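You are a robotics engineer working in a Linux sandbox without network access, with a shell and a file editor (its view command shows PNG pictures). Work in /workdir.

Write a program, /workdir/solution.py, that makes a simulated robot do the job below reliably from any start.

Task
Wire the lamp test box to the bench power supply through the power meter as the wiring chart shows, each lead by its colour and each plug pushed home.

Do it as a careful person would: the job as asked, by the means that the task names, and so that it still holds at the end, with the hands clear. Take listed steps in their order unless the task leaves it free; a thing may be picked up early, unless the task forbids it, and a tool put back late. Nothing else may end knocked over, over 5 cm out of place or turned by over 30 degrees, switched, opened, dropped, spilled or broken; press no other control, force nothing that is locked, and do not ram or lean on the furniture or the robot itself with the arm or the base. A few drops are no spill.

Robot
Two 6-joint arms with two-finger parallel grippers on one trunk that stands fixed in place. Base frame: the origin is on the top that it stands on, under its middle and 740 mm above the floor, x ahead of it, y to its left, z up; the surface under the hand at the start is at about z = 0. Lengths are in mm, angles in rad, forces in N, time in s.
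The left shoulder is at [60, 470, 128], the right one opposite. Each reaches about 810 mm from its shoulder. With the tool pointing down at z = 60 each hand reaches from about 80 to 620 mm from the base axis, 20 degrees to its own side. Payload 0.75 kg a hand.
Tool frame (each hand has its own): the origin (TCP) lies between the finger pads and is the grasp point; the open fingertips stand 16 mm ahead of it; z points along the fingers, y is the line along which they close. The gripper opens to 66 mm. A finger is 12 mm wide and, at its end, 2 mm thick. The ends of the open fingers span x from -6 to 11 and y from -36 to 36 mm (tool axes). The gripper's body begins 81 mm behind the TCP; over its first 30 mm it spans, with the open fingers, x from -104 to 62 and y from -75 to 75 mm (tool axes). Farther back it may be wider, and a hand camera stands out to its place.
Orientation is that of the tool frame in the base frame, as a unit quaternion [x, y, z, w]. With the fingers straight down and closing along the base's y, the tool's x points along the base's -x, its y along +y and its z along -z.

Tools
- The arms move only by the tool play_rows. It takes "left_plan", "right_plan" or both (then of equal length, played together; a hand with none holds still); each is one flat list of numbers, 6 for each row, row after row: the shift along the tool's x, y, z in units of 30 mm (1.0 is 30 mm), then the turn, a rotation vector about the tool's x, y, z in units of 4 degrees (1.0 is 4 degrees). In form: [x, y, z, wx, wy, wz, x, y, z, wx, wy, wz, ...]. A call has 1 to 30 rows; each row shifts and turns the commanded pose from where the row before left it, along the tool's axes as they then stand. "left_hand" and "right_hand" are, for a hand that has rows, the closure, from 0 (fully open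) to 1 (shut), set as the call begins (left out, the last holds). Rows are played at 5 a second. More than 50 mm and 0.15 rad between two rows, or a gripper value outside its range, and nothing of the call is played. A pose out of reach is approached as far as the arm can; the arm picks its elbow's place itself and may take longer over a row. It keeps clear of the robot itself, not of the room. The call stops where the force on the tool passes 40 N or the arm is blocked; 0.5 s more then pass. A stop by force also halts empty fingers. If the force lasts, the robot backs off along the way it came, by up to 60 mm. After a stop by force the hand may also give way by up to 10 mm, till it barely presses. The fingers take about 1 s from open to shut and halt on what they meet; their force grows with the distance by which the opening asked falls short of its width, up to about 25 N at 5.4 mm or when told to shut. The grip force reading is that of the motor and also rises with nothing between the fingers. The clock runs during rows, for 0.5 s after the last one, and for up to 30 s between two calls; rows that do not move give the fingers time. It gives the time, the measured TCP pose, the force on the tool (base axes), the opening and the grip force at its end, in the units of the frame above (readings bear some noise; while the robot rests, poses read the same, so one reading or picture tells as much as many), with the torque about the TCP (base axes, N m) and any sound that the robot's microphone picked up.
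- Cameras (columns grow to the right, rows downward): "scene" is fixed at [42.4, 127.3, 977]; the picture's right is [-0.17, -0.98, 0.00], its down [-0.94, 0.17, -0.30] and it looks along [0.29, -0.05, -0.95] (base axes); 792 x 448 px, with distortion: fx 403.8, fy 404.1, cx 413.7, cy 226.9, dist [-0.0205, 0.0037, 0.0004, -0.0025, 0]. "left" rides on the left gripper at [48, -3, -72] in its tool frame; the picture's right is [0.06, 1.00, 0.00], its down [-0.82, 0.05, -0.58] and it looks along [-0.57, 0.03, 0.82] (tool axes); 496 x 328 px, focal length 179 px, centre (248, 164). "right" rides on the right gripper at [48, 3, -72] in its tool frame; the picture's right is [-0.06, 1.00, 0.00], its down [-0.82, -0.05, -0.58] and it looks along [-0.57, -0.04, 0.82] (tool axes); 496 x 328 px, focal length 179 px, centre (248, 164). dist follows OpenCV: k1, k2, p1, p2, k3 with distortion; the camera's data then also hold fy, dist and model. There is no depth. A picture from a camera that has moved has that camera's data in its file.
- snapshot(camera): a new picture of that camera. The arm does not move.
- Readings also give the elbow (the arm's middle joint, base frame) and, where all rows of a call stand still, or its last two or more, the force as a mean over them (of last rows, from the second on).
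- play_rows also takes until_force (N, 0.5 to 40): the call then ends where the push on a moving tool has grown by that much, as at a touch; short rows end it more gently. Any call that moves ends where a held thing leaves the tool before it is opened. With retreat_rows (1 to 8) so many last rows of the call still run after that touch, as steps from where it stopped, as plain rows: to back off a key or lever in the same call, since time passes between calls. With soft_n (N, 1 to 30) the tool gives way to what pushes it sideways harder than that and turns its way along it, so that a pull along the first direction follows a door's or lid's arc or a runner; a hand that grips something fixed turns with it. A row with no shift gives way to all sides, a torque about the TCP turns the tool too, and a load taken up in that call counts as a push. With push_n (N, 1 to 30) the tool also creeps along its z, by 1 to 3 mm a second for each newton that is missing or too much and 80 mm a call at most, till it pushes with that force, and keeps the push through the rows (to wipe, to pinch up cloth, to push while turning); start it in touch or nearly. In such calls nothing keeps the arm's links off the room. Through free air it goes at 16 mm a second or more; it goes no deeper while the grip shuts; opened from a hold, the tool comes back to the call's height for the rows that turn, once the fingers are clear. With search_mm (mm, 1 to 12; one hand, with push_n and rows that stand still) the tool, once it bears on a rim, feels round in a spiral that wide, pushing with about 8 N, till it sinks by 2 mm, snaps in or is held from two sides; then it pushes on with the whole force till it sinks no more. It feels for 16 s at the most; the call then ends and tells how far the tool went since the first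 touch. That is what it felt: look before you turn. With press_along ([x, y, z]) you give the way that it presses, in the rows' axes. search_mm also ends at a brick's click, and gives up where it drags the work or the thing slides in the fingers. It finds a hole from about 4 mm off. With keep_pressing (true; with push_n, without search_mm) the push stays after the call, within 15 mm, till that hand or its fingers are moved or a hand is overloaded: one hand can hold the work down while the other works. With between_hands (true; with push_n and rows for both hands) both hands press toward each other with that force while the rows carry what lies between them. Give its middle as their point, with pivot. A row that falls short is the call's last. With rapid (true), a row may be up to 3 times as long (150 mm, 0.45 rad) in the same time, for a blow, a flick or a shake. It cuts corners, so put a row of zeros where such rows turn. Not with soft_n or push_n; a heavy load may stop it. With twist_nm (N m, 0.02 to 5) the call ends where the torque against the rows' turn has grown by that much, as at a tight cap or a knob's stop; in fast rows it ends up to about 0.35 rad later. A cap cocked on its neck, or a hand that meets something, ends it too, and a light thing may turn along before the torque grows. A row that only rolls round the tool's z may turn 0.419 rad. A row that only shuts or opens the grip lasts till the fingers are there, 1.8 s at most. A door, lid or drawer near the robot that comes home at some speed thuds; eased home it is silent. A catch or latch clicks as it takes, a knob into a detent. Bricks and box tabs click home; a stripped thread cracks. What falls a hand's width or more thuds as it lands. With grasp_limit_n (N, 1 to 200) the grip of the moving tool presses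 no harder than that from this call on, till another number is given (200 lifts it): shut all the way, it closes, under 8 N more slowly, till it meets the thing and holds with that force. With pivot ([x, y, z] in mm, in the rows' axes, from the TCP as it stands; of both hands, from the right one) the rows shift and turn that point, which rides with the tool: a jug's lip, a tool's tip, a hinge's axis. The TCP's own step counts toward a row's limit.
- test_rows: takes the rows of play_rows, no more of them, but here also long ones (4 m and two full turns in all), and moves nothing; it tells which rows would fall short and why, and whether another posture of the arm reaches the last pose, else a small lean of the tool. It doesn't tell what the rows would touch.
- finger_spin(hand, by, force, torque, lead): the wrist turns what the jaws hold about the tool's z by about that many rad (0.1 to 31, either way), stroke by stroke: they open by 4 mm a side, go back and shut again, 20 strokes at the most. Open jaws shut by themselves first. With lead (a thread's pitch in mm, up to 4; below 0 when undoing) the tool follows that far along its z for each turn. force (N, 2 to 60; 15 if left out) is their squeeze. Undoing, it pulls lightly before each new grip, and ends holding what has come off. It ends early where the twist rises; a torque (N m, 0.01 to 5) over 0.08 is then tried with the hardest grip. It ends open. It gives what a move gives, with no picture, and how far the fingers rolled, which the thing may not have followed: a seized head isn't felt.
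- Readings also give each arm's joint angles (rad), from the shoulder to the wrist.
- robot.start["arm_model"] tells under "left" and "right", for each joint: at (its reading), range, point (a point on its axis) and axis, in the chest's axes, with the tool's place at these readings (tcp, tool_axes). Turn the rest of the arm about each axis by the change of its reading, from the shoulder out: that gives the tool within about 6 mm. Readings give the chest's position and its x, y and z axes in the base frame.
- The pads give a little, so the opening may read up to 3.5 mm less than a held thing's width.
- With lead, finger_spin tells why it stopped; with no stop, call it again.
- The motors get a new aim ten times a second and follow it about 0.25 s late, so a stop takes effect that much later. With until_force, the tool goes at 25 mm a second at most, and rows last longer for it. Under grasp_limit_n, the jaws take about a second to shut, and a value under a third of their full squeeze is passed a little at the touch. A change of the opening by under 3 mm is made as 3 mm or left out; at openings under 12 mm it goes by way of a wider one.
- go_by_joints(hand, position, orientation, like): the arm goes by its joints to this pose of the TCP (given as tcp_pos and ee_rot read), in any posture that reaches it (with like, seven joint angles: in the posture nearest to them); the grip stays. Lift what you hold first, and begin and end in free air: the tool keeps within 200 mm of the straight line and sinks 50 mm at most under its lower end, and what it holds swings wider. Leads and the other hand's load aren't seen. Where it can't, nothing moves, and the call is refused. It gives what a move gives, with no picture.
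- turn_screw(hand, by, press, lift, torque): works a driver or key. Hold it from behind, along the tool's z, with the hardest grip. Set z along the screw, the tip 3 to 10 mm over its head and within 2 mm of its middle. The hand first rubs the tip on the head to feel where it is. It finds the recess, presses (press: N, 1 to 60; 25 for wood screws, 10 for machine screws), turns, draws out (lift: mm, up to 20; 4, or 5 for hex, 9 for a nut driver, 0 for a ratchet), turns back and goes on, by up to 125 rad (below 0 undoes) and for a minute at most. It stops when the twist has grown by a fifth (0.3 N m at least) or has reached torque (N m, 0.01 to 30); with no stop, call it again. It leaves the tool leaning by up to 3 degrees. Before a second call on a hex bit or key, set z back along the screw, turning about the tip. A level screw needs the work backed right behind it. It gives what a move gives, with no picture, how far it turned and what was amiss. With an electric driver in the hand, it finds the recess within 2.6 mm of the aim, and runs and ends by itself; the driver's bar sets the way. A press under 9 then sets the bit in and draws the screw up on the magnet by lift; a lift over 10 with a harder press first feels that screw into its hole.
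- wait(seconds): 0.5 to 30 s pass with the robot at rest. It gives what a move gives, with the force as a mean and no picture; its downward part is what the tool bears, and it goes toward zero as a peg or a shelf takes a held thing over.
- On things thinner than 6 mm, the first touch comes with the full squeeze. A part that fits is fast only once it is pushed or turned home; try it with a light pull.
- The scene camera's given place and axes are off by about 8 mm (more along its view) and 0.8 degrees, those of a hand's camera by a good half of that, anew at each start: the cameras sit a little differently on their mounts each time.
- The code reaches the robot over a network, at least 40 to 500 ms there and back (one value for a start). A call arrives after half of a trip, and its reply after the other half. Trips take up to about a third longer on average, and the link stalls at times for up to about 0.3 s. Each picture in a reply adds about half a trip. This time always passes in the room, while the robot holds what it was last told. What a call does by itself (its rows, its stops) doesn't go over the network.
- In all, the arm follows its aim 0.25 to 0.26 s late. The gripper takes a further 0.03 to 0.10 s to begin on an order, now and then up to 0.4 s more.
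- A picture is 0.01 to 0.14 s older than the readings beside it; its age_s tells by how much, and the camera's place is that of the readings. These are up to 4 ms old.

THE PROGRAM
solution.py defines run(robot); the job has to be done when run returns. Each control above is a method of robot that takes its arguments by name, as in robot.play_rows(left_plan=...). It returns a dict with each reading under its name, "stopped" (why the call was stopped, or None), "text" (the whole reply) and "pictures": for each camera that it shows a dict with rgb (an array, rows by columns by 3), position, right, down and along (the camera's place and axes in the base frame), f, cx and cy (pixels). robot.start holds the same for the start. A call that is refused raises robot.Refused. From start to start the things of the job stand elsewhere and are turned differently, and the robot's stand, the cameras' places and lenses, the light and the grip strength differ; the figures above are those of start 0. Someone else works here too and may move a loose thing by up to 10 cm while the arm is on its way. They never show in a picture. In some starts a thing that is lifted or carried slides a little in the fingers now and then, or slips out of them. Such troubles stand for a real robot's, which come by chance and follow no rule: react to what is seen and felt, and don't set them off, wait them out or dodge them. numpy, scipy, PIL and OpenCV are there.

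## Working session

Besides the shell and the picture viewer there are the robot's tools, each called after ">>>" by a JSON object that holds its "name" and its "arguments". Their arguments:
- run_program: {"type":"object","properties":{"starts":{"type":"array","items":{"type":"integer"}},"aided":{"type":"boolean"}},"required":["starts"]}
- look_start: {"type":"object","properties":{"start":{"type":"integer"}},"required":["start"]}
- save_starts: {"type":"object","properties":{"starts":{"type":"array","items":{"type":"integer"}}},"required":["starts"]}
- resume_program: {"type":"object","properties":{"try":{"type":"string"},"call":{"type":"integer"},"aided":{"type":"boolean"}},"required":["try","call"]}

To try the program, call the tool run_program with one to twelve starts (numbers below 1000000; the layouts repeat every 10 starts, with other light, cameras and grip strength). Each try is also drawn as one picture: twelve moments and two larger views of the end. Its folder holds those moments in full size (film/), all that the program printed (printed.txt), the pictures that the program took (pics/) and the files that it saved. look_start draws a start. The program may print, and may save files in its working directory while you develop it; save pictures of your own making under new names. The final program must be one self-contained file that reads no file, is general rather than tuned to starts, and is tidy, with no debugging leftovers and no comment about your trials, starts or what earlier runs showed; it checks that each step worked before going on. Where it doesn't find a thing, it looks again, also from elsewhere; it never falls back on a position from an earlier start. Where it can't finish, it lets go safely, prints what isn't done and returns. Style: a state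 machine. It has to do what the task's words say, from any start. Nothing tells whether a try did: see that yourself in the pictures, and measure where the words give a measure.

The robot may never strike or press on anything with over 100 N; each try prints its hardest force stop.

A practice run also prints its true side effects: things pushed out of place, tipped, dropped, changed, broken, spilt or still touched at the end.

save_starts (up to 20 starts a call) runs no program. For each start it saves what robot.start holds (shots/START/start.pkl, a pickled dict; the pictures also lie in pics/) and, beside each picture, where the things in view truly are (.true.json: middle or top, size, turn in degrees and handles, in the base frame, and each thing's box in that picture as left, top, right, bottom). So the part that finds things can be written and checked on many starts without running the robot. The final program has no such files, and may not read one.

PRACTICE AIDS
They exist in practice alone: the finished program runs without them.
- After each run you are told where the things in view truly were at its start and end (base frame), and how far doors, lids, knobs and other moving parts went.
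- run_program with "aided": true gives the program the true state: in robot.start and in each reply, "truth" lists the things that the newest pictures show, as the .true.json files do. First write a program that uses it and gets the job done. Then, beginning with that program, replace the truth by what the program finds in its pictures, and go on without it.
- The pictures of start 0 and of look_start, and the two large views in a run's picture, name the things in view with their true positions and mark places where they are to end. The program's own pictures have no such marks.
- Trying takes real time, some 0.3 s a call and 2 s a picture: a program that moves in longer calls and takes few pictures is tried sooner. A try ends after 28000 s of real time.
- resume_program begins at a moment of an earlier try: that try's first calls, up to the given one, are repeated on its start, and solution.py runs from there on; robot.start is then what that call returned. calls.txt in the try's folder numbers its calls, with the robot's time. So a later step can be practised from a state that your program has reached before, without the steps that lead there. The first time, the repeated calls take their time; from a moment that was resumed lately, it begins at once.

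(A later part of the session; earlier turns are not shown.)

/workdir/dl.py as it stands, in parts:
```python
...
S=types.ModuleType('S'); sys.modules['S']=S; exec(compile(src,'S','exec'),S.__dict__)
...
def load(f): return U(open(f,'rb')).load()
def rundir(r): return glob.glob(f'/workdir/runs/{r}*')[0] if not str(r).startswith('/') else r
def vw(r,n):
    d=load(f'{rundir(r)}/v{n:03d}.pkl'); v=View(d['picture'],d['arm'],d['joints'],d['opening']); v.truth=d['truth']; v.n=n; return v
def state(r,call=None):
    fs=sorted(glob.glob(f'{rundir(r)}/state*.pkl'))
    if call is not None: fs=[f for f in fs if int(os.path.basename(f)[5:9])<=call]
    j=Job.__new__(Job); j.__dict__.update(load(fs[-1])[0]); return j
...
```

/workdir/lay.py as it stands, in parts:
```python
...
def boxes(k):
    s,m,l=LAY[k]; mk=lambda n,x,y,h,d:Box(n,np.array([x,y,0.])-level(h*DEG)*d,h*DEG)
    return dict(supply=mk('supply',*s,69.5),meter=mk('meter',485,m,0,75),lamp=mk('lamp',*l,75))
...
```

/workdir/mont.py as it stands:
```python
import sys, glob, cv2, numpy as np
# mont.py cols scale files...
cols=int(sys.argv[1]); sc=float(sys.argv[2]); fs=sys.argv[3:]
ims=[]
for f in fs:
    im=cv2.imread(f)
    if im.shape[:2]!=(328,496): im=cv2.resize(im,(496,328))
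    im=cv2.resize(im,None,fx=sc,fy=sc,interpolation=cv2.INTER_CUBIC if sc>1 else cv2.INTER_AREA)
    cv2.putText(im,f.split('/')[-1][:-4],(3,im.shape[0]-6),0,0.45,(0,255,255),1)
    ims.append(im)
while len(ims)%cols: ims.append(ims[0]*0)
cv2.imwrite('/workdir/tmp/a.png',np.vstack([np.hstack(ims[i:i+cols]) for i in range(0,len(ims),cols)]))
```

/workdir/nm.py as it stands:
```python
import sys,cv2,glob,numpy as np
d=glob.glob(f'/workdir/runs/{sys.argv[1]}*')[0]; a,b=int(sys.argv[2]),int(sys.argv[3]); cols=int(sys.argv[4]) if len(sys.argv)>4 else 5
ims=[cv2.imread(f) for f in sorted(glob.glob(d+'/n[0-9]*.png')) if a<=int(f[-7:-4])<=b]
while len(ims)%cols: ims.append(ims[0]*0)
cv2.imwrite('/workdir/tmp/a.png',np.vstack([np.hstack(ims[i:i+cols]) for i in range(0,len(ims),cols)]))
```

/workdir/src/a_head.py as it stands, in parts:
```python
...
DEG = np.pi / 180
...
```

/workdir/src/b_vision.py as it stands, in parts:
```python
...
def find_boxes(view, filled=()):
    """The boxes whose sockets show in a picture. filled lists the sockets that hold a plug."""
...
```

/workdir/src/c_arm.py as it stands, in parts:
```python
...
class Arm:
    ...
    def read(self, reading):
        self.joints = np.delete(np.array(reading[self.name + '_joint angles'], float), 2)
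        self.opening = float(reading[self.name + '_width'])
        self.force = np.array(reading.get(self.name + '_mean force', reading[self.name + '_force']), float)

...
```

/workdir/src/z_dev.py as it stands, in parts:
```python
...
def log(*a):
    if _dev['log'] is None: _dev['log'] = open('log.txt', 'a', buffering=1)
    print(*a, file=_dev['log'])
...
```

View /workdir/tmp/a.png

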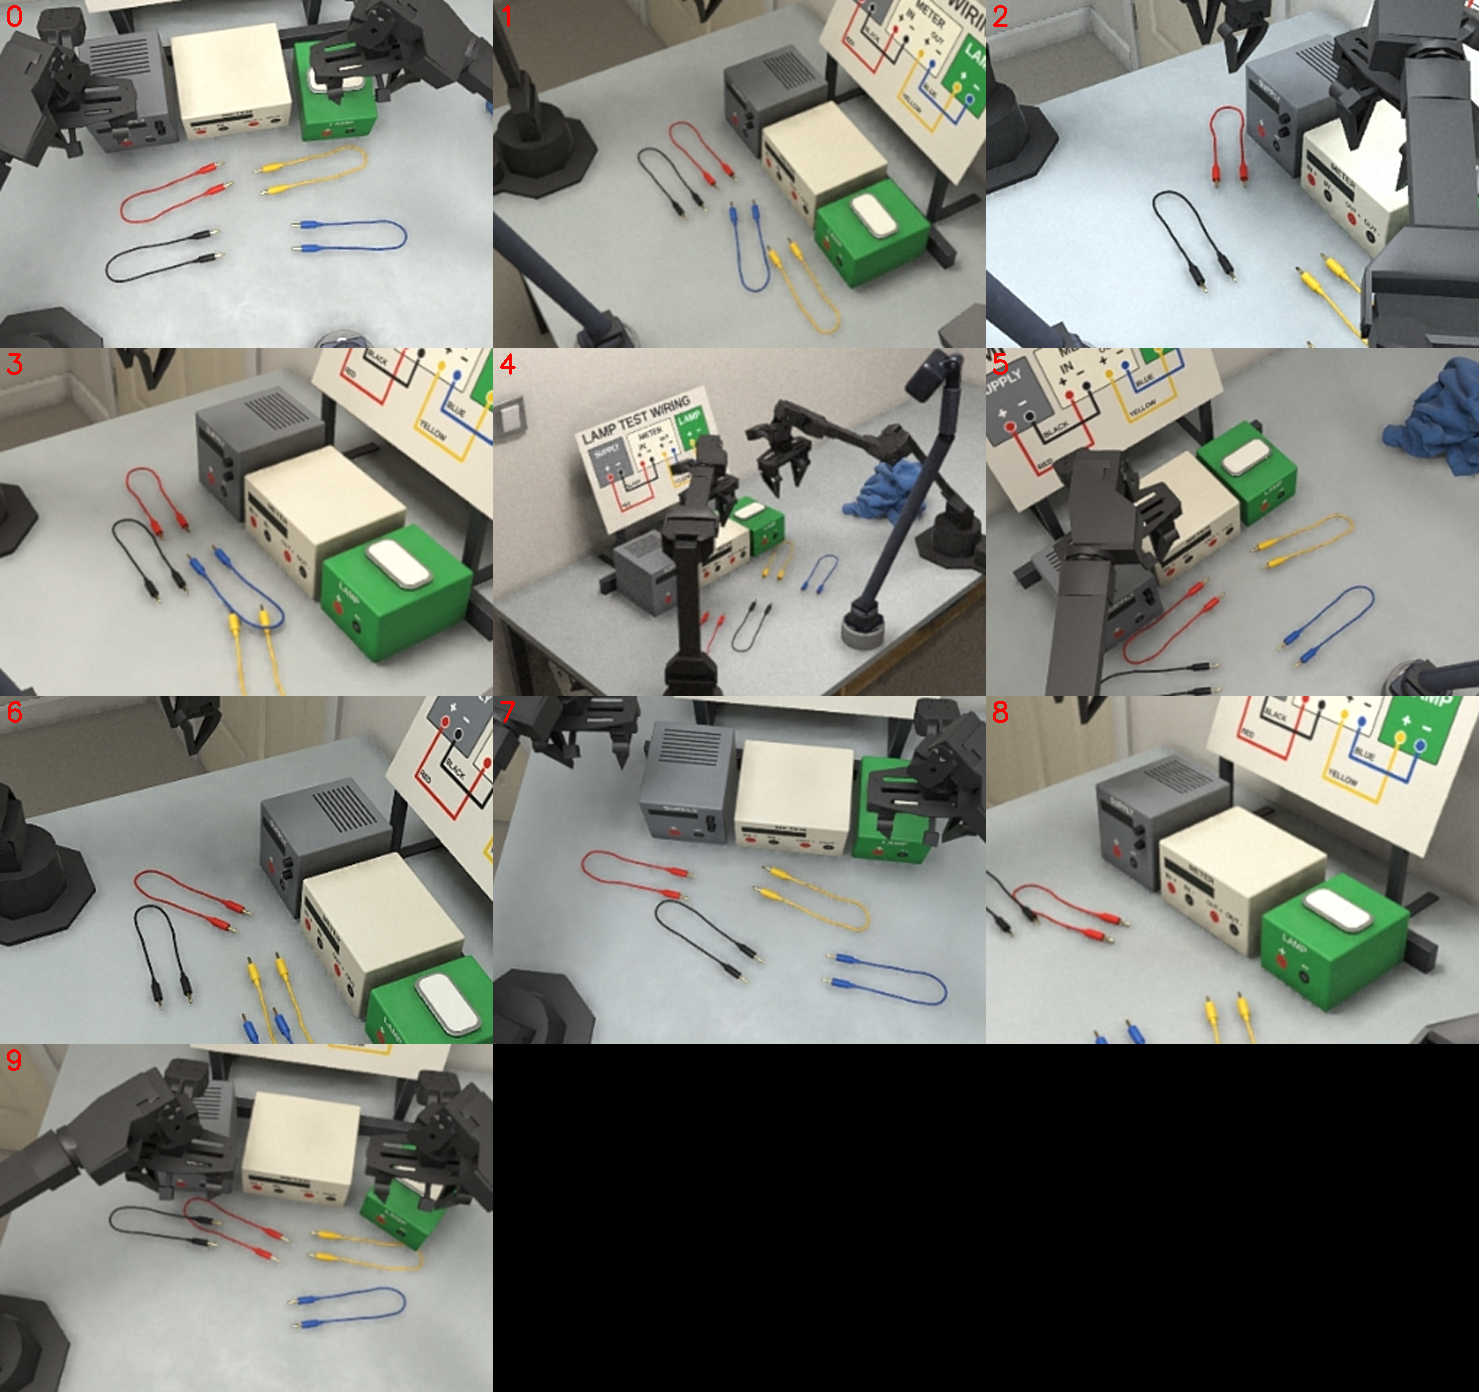

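```bash
cd /workdir && awk '/== pick call 76/,0' runs/020_start4/log.txt | grep -v moved | cut -c1-190 | head -70
```

```text
== pick call 76 t 108.5 real 115
      . 77 l [283.6 168.8  75.1] lead [-6  8  4  0  2 -5] F [-0.82 -0.82  2.56] w 25.4
      * 78 v033 left
plug [285.7 163.1   6. ] -60.5 1.02 clutter 0.0
      . 79 l [283.8 169.7  43. ] lead [-4  8  5 -3 -5  0] F [ 0.1 -1.   2.9] w 25.4
      * 80 v034 left
plug [285.1 163.6   6. ] -60.5 1.01 clutter 0.0
      . 81 l [285.8 169.7  24.6] lead [  4   9  10  11  -9 -11] F [ 1.7 -0.8  2.5] w 25.4
      . 82 l [285.6 169.9  21. ] lead [  8  21  11  15 -12 -11] F [-3.1  7.4 17.7] w 25.4
      . 83 l [285.8 170.   20.8] lead [11 28 14 -7 -8 10] F [-4.1  7.8 21.9] w 25.1
touch err [2.  0.3 1.8]
      . 84 l [291.4 173.1  19.6] lead [23 24 14  2  3  6] F [ 0.3   6.64 16.05] w 10.6
in hand [  4.9  -8.3 -14.8] w 10.6
      . 85 l [283.6 169.5  71. ] lead [  2 -11  -9   4   7   4] F [ 0.7  1.7 -5.4] w 10.6
      * 86 v035 left
grip (array([  8.3,   0.3, -13.9]), 25.0, -0.4) 9.09
== carry call 86 t 122.8 real 127
lean 0
      . 87 l [332.8 116.7  75.1] lead [ 5  4 -9  1  0  2] F [-2.4   5.75  0.28] w 10.6
      . 88 l [335.6 112.7  51. ] lead [-6  3 12  2 -9  1] F [-0.9 -2.   2.4] w 10.6
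      * 89 v036 left
wide 0.96 [-0. -2.  1.]
collar [ 2.   0.3 -1. ] q 13.0 grip (array([  8.6,   0.3, -13.9]), 25.8, -0.8) 8.86
   tip error [34.   0.7 -0.4]
   true plug [351.0, 113.0, 36.0] 0 mine [346.5 112.9  37. ] -0.7 socket [407.5 113.2  36.3]
== line_up call 89 t 128.1 real 134
      . 90 l [349.  113.1  49.9] lead [ -5   7 -10   3   2   2] F [-3.7  5.2  1.1] w 10.6
      * 91 v037 left
collar [ 0.7  0.5 -1. ] q 9.7 grip (array([  8.8,   0.4, -13.8]), 26.2, -0.7) 10.14
   tip error [20.6  0.5 -0.1]
   true plug [365.0, 113.0, 36.0] 0 mine [360.1 113.4  36. ] -0.4 socket [407.7 113.6  35.7]
      . 92 l [358.2 113.7  50. ] lead [ -5   8 -11   2   3  -4] F [-3.6  5.5  0.8] w 10.6
      * 93 v038 left
collar [0.6 0.2 0.3] q 9.1 grip (array([  8.8,   0.4, -13.8]), 26.2, -0.7) 0.0
   tip error [11.6 -0.6 -0.1]
   true plug [374.0, 114.0, 35.0] 1 mine [369.4 114.2  36.2] -0.0 socket [408.  113.7  36. ]
      . 94 l [363.3 113.2  49.6] lead [ -7  10 -14   8   4 -10] F [-3.6  4.7  1.1] w 10.6
      * 95 v039 left
collar [-1.1 -0.5  0.5] q 9.5 grip (array([  8.8,   0.4, -13.8]), 26.2, -0.7) 0.0
   tip error [ 6.1 -0.2  0.3]
   true plug [379.0, 114.0, 35.0] 1 mine [374.6 113.6  35.8] 0.1 socket [407.7 113.3  36.1]
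      . 96 l [366.9 113.1  49.2] lead [ -6   7 -12   8   6  -8] F [-4.5  5.5  0. ] w 10.6
      * 97 v040 left
collar [-2.2  0.1 -0. ] q 8.7 grip (array([  8.8,   0.4, -13.8]), 26.2, -0.7) 0.0
   tip error [ 1.6 -0.1  0.3]
   true plug [383.0, 114.0, 35.0] 1 mine [378.2 113.6  35.3] -0.1 socket [406.8 113.5  35.6]
== enter call 97 t 134.0 real 144
      . 98 l [371.8 112.3  49.4] lead [-13   6  -8   0 -13  -9] F [-8.4  8.7  2.6] w 10.6
entered -3.2 0.6
      . 99 l [372.4 112.5  48.2] lead [-19   7 -13  -5 -17 -11] F [-12.   11.5   4. ] w 10.6
entered -3.7 1.7
      * 100 v041 left
collar [0. 0. 0.] q 0.0 grip (array([  8.8,   0.4, -13.8]), 26.2, -0.7) 0.0
   tip error [-3.7  0.4  1.7]
   true plug [388.0, 113.0, 34.0] 3 mine [383.5 113.1  34.2] -0.7 socket [406.8 113.5  35.6]
      . 101 l [346.4 114.7  45.8] lead [  7 -17   6   0   1   7] F [ 3.3 -6.7 -2.2] w 10.6
== line_up call 101 t 139.5 real 152
      . 102 l [348.5 112.2  49.6] lead [ -1 -20  -4   2  -3   2] F [-0.5 -0.4 -2.9] w 10.6
      * 103 v042 left
collar [2.  0.  0.2] q 9.5 grip (array([  9. ,   0.4, -13.9]), 24.3, -0.6) 11.71
   tip error [20.1  0.7 -0.9]
   true plug [364.0, 113.0, 36.0] 4 mine [360.5 112.7  36.1] 2.0 socket [407.5 113.4  36.2]
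      . 104 l [356.4 111.8  52.9] lead [-7  1 -5  8 -2 -9] F [-5.   5.3 -0.6] w 10.6
      * 105 v043 left
collar [-0.1  0.3 -1.1] q 12.3 grip (array([  9. ,   0.4, -13.9]), 24.3, -0.6) 0.0
   tip error [12.2  1.6 -3.8]
   true plug [372.0, 112.0, 39.0] 3 mine [367.9 112.2  39.1] 0.3 socket [407.1 113.6  35.4]
      . 106 l [362.4 112.5  50.2] lead [ -9   3  -7  13  -2 -17] F [-4.2  6.4  1.4] w 10.6
      * 107 v044 left
collar [-0.1 -0.4  0.7] q 9.5 grip (array([  9. ,   0.4, -13.9]), 24.3, -0.6) 0.0
```

```bash
cd /workdir && awk '/== pick call 40/,0' runs/020_start1/log.txt | cut -c1-260 | head -40; awk '/== pick call 242/,0' runs/019_start0/log.txt | grep -v moved | cut -c1-190 | tail -42
```

```text
== pick call 40 t 68.8 real 77
      . 41 l [345.8 260.   74.1] lead [ -5   1  10  12   1 -13] F [ 0.16 -0.92  2.74] w 25.4
           moved [  -11   -61   452   434  -784 -1935] miss [ 3  2 -1 -8  0  7] [-0.  -0.3 -0.5] q [ 0.51 -0.1   2.33  0.44  0.52 -1.39]
      * 42 v020 left
plug [349.3 254.8   6. ] -86.9 1.05 clutter 0.0
      . 43 l [345.7 261.2  44. ] lead [ -5   2  13  25  -1 -25] F [ 0.6 -0.2  3.3] w 25.4
           moved [  -2   75   47  131 -109 -141] miss [  0   0  -2 -14   2  12] [0.7 0.6 0.4] q [ 0.51 -0.03  2.37  0.56  0.41 -1.52]
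      * 44 v021 left
plug [349.7 254.1   6. ] -86.9 1.03 clutter 0.0
      . 45 l [346.2 259.5  24.3] lead [  2   2  15  21  -4 -19] F [-0.3  0.3  3.2] w 25.4
           moved [   1   61   21  139  -66 -146] miss [-1  0 -2  4  2 -6] [ 0.7 -0.4  0.7] q [ 0.51  0.04  2.39  0.7   0.34 -1.67]
      . 46 l [345.4 260.2  22.2] lead [  8  19  13  13 -13  -7] F [-5.   5.7 18.4] w 25.4
           moved [  1  20   8  48 -22 -49] miss [ -5 -17   3   8  10 -12] [-0.   0.3  5.1] q [ 0.5   0.04  2.4   0.75  0.33 -1.73]
      . 47 l [345.6 259.8  22.1] lead [  4  26  17  16  -5 -15] F [-8.5  8.2 24.5] w 25.1
touch err [ 0.1 -0.1  2.5]
      . 48 l [341.3 259.2  20.6] lead [  1  27  10   2 -12 -10] F [-10.91  10.77  26.81] w 13.3 stopped in row 1 (left hand): the force on the tool passed its limit at 48 N (the readings are from after the stop); the commanded pose is now the measured one
in hand [  5.4   3.8 -16.3] w 13.3
TROUBLE pick the fingers did not close on the red plug alone
      . 275 r [316.9 -89.1  50.7] lead [ -9  14 -11  15   0 -26] F [-4.3 -4.8  0.2] w 10.5
      * 276 v101 right
collar [ 5.4  0.2 -2. ] q 2.4 grip (array([  5.6,   0.5, -11.7]), 24.7, -4.7) 0.0
   tip error [11.7 -1.  -0.9]
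   true plug [329.0, -84.0, 39.0] 0 mine [324.7 -85.6  39.3] -2.2 socket [363.3 -88.8  37.4]
      . 277 r [323.1 -91.5  48.6] lead [-4 11 -9 -2 -1 -7] F [-4.5 -5.4 -0.7] w 10.5
      * 278 v102 right
collar [ 1.4 -1.2 -1.3] q 2.2 grip (array([  5.6,   0.5, -11.7]), 24.7, -4.7) 0.0
   tip error [5.5 1.  1.7]
   true plug [336.0, -85.0, 37.0] -1 mine [330.8 -88.1  37.1] -2.9 socket [363.3 -88.8  37.4]
      . 279 r [324.7 -89.4  50.1] lead [-6 10 -7 -9 -2  9] F [-4.2 -5.2  0.2] w 10.5
      * 280 v103 right
collar [ 0.7 -0.8 -0.2] q 2.2 grip (array([  5.6,   0.5, -11.7]), 24.7, -4.7) 0.0
   tip error [ 4.  -1.5 -0.1]
   true plug [337.0, -84.0, 38.0] -1 mine [332.5 -85.9  38.6] -2.4 socket [363.3 -88.8  37.4]
== enter call 280 t 460.6 real 482
      . 281 r [332.2 -88.5  50.5] lead [-15  10  -4  -7  -7   1] F [-5.6 -3.2  2.3] w 10.5
entered -3.5 2.8
      * 282 v104 right
collar [0. 0. 0.] q 0.0 grip (array([  5.6,   0.5, -11.7]), 24.7, -4.7) 0.0
   tip error [-3.5 -2.8 -0.5]
   true plug [344.0, -82.0, 38.0] -1 mine [340.  -84.9  39.1] -2.5 socket [363.3 -88.8  37.4]
== push_home call 282 t 463.2 real 488
      . 283 r [ 359.  -100.8   47.4] lead [ 14   4 -12  12  -4 -11] F [ 0.2 -4.2  0. ] w 10.5
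pushed 22 [-31.2   9.5] []
      * 284 v105 right
collar [0. 0. 0.] q 0.0 grip (array([  5.6,   0.5, -11.7]), 24.7, -4.7) 0.0
   tip error [-31.2   9.2   2.4]
   true plug [362.0, -95.0, 35.0] 16 mine [367.  -97.6  36. ] -2.1 socket [363.3 -88.8  37.4]
      . 285 r [ 366.2 -113.9   43.6] lead [30 -7  2  7 -5 -3] F [ 5.6 -0.3 -0.2] w 10.5
pushed 27 [-39.3  24.4] []
      * 286 v106 right
collar [ 91.8  41.3 -81.7] q 2.4 grip (array([  5.6,   0.5, -11.7]), 24.7, -4.7) 0.0
   tip error [-39.3  23.7   6. ]
   true plug [369.0, -109.0, 31.0] 29 mine [ 374.4 -111.3   32.2] -1.6 socket [363.3 -88.8  37.4]
      . 287 r [ 360.9 -119.7   41.1] lead [14 -8  5  8  3 -3] F [ 5.3  2.4 -2. ] w 10.5
pushed 32 [-34.5  31.8] []
      * 288 v107 right
collar [ 4.1  6.9 -2.9] q 0.6 grip (array([  5.6,   0.5, -11.7]), 24.7, -4.7) 0.0
   tip error [-34.5  30.8   8.1]
   true plug [363.0, -115.0, 28.0] 34 mine [ 369.2 -117.3   29.7] -0.9 socket [363.3 -88.8  37.4]
TROUBLE push_home the plug does not go home
```

```bash
cd /workdir && cat > jumps.py <<'E'
"""where things moved between pictures of a run (aided runs only)"""
import sys,glob
from dl import *
for r in sys.argv[1:]:
  for d in sorted(glob.glob(f'/workdir/runs/{r}*')):
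    last={}; out=[]
    for f in sorted(glob.glob(d+'/v[0-9]*.pkl')):
        for t in load(f)['truth'] or []:
            n=t['name']
            if 'plug' in n or ('lead' in n and int(f[-7:-4])>19): continue
            c=np.r_[t['centre'],t.get('yaw',0) if 'lead' not in n else 0]
            if n in last and np.abs(c-last[n]).max()>3.5: out.append(f'{f[-7:-4]} {n.split()[-1] if "lead" not in n else n} {(c-last[n])[[0,1,3]].astype(int)}')
            if n not in last or np.abs(c-last[n]).max()>3.5: last[n]=c
    print(d[14:],'; '.join(out))
E
python jumps.py 015 016 019 020; cat runs/020_start5/calls.txt | head -5; ls runs/020_start5 | grep -v '^[nv]0' | grep -v state; cat shots/9/pics/000_scene.true.json | head -c 1500
```

```text
015_start0 030 supply [-2 -4  3]; 033 supply [-3 -4  3]; 036 supply [2 0 0]; 039 supply [-3 -1  0]; 040 meter [ 0 -4  1]; 046 supply [-2 -3  4]; 051 meter [-2 -4  1]; 068 supply [-3 -4  3]; 071 meter [-1 -4  1]
016_start0 
019_start0 105 box [ 18 -11  15]; 106 box [ 6 -4  6]
020_start1 
020_start2 
020_start3 
020_start4 032 supply [ 5  1 -3]
020_start5 032 supply [ 7  5 -4]
020_start9 023 box [-1  5 -4]
1 2.0 s play_rows
2 5.3 s play_rows
3 5.5 s snapshot
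4 7.7 s play_rows
5 8.0 s snapshot
calls.txt
film
film.png
log.txt
pics
printed.txt
solution.py
{"time_s": 0.0, "things": [{"name": "red test lead", "centre": [351.0, 172.0, 3.0], "corners": [[309.0, 105.0, 6.0], [348.0, 94.0, 6.0], [384.0, 224.0, 2.0], [356.0, 234.0, 2.0]], "top_z": 6.0, "box": [356, 206, 410, 241]}, {"name": "red banana plug", "centre": [302.0, 81.0, 6.0], "size": [12.0, 12.0, 54.0], "yaw": -18.0, "tilt": 90, "foot_top_z": [0.0, 12.0], "box": [403, 240, 423, 251]}, {"name": "red banana plug", "centre": [341.0, 70.0, 6.0], "size": [12.0, 12.0, 54.0], "yaw": 165.0, "tilt": 90, "foot_top_z": [0.0, 12.0], "box": [410, 226, 430, 236]}, {"name": "black test lead", "centre": [328.0, 293.0, 3.0], "corners": [[311.0, 353.0, 2.0], [307.0, 217.0, 6.0], [347.0, 216.0, 6.0], [342.0, 353.0, 2.0]], "top_z": 6.0, "box": [305, 212, 362, 235]}, {"name": "black banana plug", "centre": [307.0, 192.0, 6.0], "size": [12.0, 12.0, 54.0], "yaw": -11.0, "tilt": 90, "foot_top_z": [0.0, 12.0], "box": [358, 234, 380, 240]}, {"name": "black banana plug", "centre": [346.0, 191.0, 6.0], "size": [12.0, 12.0, 54.0], "yaw": -4.0, "tilt": 90, "foot_top_z": [0.0, 12.0], "box": [362, 218, 383, 225]}, {"name": "yellow test lead", "centre": [336.0, -115.0, 3.0], "corners": [[315.0, -39.0, 6.0], [323.0, -178.0, 2.0], [355.0, -174.0, 2.0], [355.0, -39.0, 6.0]], "top_z": 6.0, "box": [463, 232, 522, 256]}, {"name": "yellow banana plug", "centre": [315.0, -14.0, 6.0], "size": [12.0, 12.0, 54.0], "yaw": 0.0, "tilt": 90, "foot_top_z": [0.0, 12.0], "box": [442, 244, 463, 250]}, {"name": "yellow ban
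```

```bash
cd /workdir && python nm.py 019 98 103 5; grep -n "collar" runs/019_start0/log.txt | tail -14 | cut -c1-120
```

```text
656:collar [-0.6 -0.5 -0. ] q 1.9 grip (array([  4.8,  -0.8, -11.9]), 22.9, 3.7) 3.49
675:collar [-2. -0.  0.] q 2.5 grip (array([  5.7,   0.4, -11.8]), 24.7, -4.1) 3.28
681:collar [-5.1 -0.2  1.7] q 3.1 grip (array([  5.7,   0.4, -11.8]), 24.7, -4.1) 0.0
687:collar [ 2.  -0.1 -0.6] q 2.3 grip (array([  5.7,   0.4, -11.8]), 24.7, -4.1) 0.0
693:collar [-0.  -0.5 -0.1] q 2.4 grip (array([  5.7,   0.4, -11.8]), 24.7, -4.1) 0.0
701:collar [0. 0. 0.] q 0.0 grip (array([  5.7,   0.4, -11.8]), 24.7, -4.1) 0.0
710:collar [ 39.7   4.1 -16.6] q 1.4 grip (array([  5.6,   0.5, -11.7]), 24.7, -4.7) 5.19
716:collar [ 5.4  0.2 -2. ] q 2.4 grip (array([  5.6,   0.5, -11.7]), 24.7, -4.7) 0.0
722:collar [ 1.4 -1.2 -1.3] q 2.2 grip (array([  5.6,   0.5, -11.7]), 24.7, -4.7) 0.0
728:collar [ 0.7 -0.8 -0.2] q 2.2 grip (array([  5.6,   0.5, -11.7]), 24.7, -4.7) 0.0
736:collar [0. 0. 0.] q 0.0 grip (array([  5.6,   0.5, -11.7]), 24.7, -4.7) 0.0
743:collar [0. 0. 0.] q 0.0 grip (array([  5.6,   0.5, -11.7]), 24.7, -4.7) 0.0
749:collar [ 91.8  41.3 -81.7] q 2.4 grip (array([  5.6,   0.5, -11.7]), 24.7, -4.7) 0.0
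755:collar [ 4.1  6.9 -2.9] q 0.6 grip (array([  5.6,   0.5, -11.7]), 24.7, -4.7) 0.0
```

View /workdir/tmp/a.png

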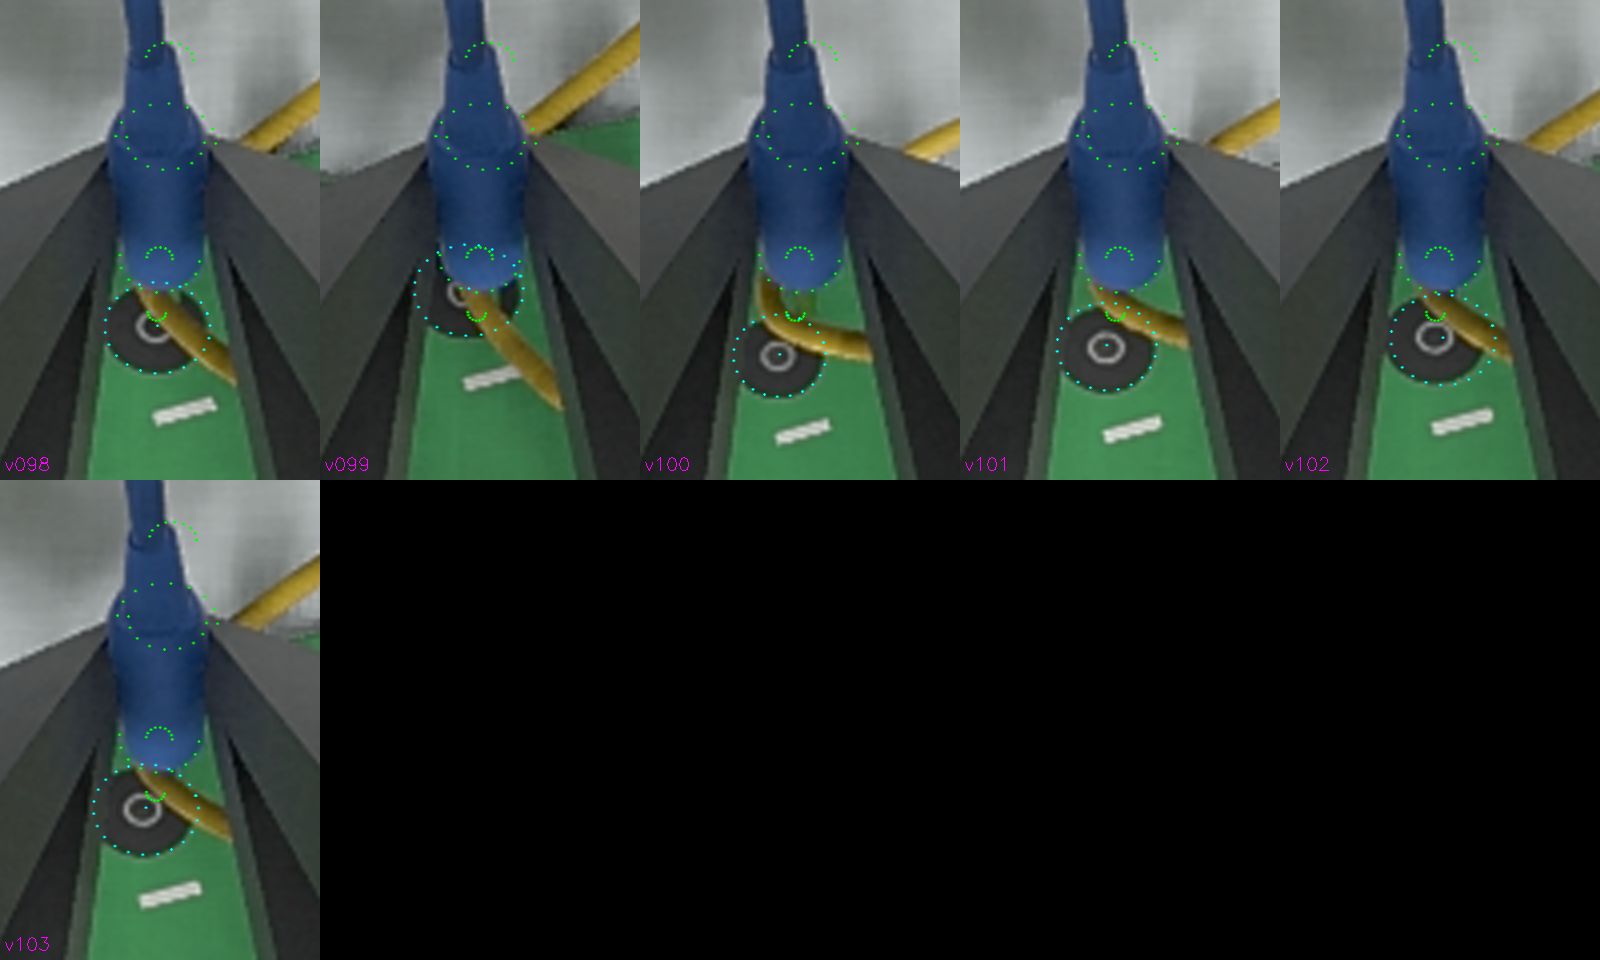

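```bash
cd /workdir && grep -n -E "^== |^      \* " runs/019_start0/log.txt | awk '/call 238|call 24/,0' | head -20 | tr '\n' ';'; python mont.py 3 1.0 runs/019_start0/v08[6-9].png runs/019_start0/v09[0-4].png
```

```text
617:== next_lead call 240 t 395.9 real 384;618:== find_plugs call 240 t 395.9 real 384;621:      * 242 v090 left;623:== choose_move call 242 t 399.0 real 386;625:== pick call 242 t 399.0 real 387;630:      * 245 v091 right;634:      * 247 v092 right;646:      * 253 v093 right;648:== carry call 253 t 420.6 real 402;654:      * 256 v094 right;659:== hold_lamp call 256 t 427.6 real 414;671:== line_up call 261 t 439.2 real 436;674:      * 263 v095 right;680:      * 265 v096 right;686:      * 267 v097 right;692:      * 269 v098 right;696:== enter call 269 t 447.8 real 455;700:      * 271 v099 right;706:== line_up call 272 t 453.1 real 465;709:      * 274 v100 right;
```

View /workdir/tmp/a.png

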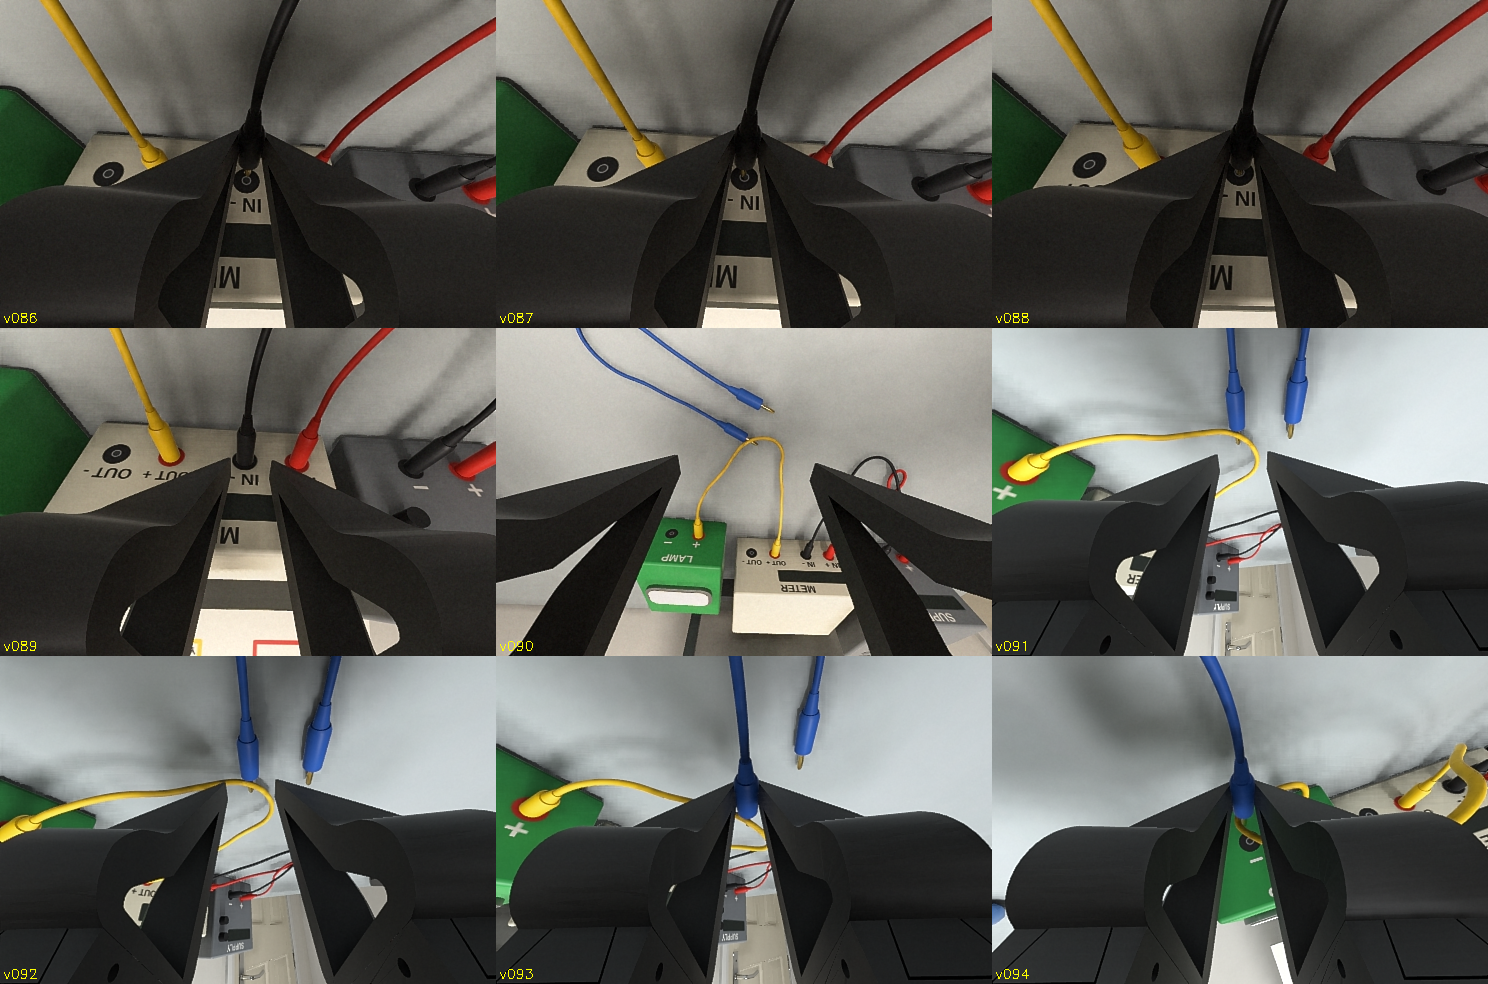

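```bash
cd /workdir && for d in runs/019* runs/020*; do echo -n "$d: "; grep -E "^move |^touch err" $d/log.txt | sed -E 's/^move ([a-z]+) ([a-z])[a-z]+ .* lean (-?[0-9]+) .*/| \2 \3/; s/touch err \[.* +(-?[0-9.]+) *\]/z \1/' | tr '\n' ' '; echo; done; for d in runs/019* runs/020*; do echo -n "$d: "; grep -E "^move |^collar" $d/log.txt | sed -E "s/^move ([a-z]+) [a-z]+ \('(...)[a-z]*', (.).*/| \2\3/; s/^collar .* q ([0-9]+)\.[0-9] .*/\1/" | tr '\n' ' '; echo; done; python - <<'E'
import re,glob
E
```

```text
runs/019_start0: | l 0 z -0.2 | l 8 z 0.8 | r -16 z 2.4 | l 0 z -0.2 | l 0 z -0. | l 0 z -0.1 | r 0 z 0.7 
runs/020_start1: | l 16 z 2.5 
runs/020_start2: | l 12 z 1.8 | l 28 
runs/020_start3: | l 12 z 1.6 | l -4 z 0.4 
runs/020_start4: | l -4 z 1.5 | l -8 z 1.8 
runs/020_start5: | l 16 z 0.9 | l 20 z 2.6 | l 0 z 0.6 | r -12 z 0.4 
runs/020_start9: | r -20 z 2.3 
runs/019_start0: | sup0 3 3 3 2 2 0 | met0 6 6 5 5 5 4 | lam0 4 4 4 3 3 0 | met2 8 7 6 6 6 5 7 7 6 6 5 | sup1 7 8 7 6 6 0 | met1 7 7 5 5 5 0 | lam1 1 2 3 2 2 0 1 2 2 2 0 0 2 0 
runs/020_start1: | sup0 
runs/020_start2: | sup0 5 4 3 3 2 | met0 
runs/020_start3: | sup0 4 3 3 3 3 | met0 8 9 7 7 7 6 7 8 7 6 6 7 7 7 7 6 
runs/020_start4: | sup0 4 4 3 3 3 | met0 13 9 9 9 8 0 9 12 9 9 0 11 11 9 9 7 
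runs/020_start5: | sup0 | sup0 4 4 3 3 3 | met0 11 10 8 9 8 | lam0 3 4 4 3 3 0 4 3 3 3 3 4 3 3 3 2 
runs/020_start9: | lam0 4 4 4 3 3 0 4 4 4 3 3 4 4 4 2 3 
```

```bash
cd /workdir && cat > t13.py <<'E'
from dl import *
import time
S.VERBOSE[0]=0
for r,ns in (('019',(32,47,60,75,90)),('020_start4',(32,)),('020_start5',(36,47)),('020_start2',(31,))):
  L=open(rundir(r)+'/log.txt').read().splitlines()
  ns=[int(L[i-1].split()[2][1:]) for i,l in enumerate(L) if l.startswith('found')]
  calls=[int(L[i-1].split()[1]) for i,l in enumerate(L) if l.startswith('found')]
  for n,c in zip(ns,calls):
    v=vw(r,n); j=state(r,c); t=time.time(); B=find_boxes(v,list(j.seated)); dt=time.time()-t
    print(r,n,list(j.seated)[-1:],round(dt,1),[(b.name,b.foot[:2].round(),round(b.heading/DEG)) for b in B],'known',[(b.foot[:2].round(),round(b.heading/DEG)) for b in j.boxes.values()] if n==ns[0] else '')
E
python t13.py
```

```text
019 19 [] 0.2 [('meter', array([408., 100.]), 0)] known [(array([409., 270.]), -2), (array([408.,  99.]), 0), (array([369., -68.]), -3)]
019 30 [('supply', 0)] 0.2 [] known 
019 41 [('meter', 0)] 0.3 [('supply', array([394., 272.]), -9), ('meter', array([406., 100.]), 0)] known 
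019 52 [('lamp', 0)] 0.3 [('meter', array([406.,  98.]), 0)] known 
019 68 [('meter', 2)] 0.3 [('meter', array([406.,  98.]), 0)] known 
019 79 [('supply', 1)] 0.2 [('supply', array([408., 266.]), 0), ('meter', array([408.,  96.]), 0)] known 
019 90 [('meter', 1)] 0.2 [('meter', array([408.,  98.]), 0)] known 
020_start4 19 [] 0.2 [('supply', array([394., 228.]), 0), ('meter', array([404.,  50.]), 0)] known [(array([396., 229.]), -3), (array([406.,  49.]), 0), (array([ 406., -117.]), 0)]
020_start4 20 [] 0.2 [('supply', array([394., 226.]), 0)] known 
020_start4 21 [] 0.2 [('lamp', array([ 406., -118.]), 0)] known 
020_start4 22 [] 0.2 [] known 
020_start4 23 [] 0.2 [('supply', array([394., 226.]), 0)] known 
020_start4 32 [('supply', 0)] 0.3 [('supply', array([400., 230.]), 0)] known 
020_start5 19 [] 0.2 [('supply', array([372., 272.]), 0)] known [(array([374., 274.]), -1), (array([412., 101.]), 0), (array([413., -65.]), 1)]
020_start5 23 [] 0.2 [('meter', array([410., 100.]), 0)] known 
020_start5 32 [('supply', 0)] 0.2 [('meter', array([412.,  98.]), 0)] known 
020_start5 41 [('meter', 0)] 0.3 [] known 
020_start2 20 [] 0.2 [('supply', array([406., 226.]), 0), ('meter', array([408.,  60.]), 0)] known [(array([409., 227.]), -1), (array([412.,  57.]), 1), (array([ 405., -116.]), -1)]
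020_start2 29 [('supply', 0)] 0.3 [('supply', array([406., 226.]), 0)] known 
```

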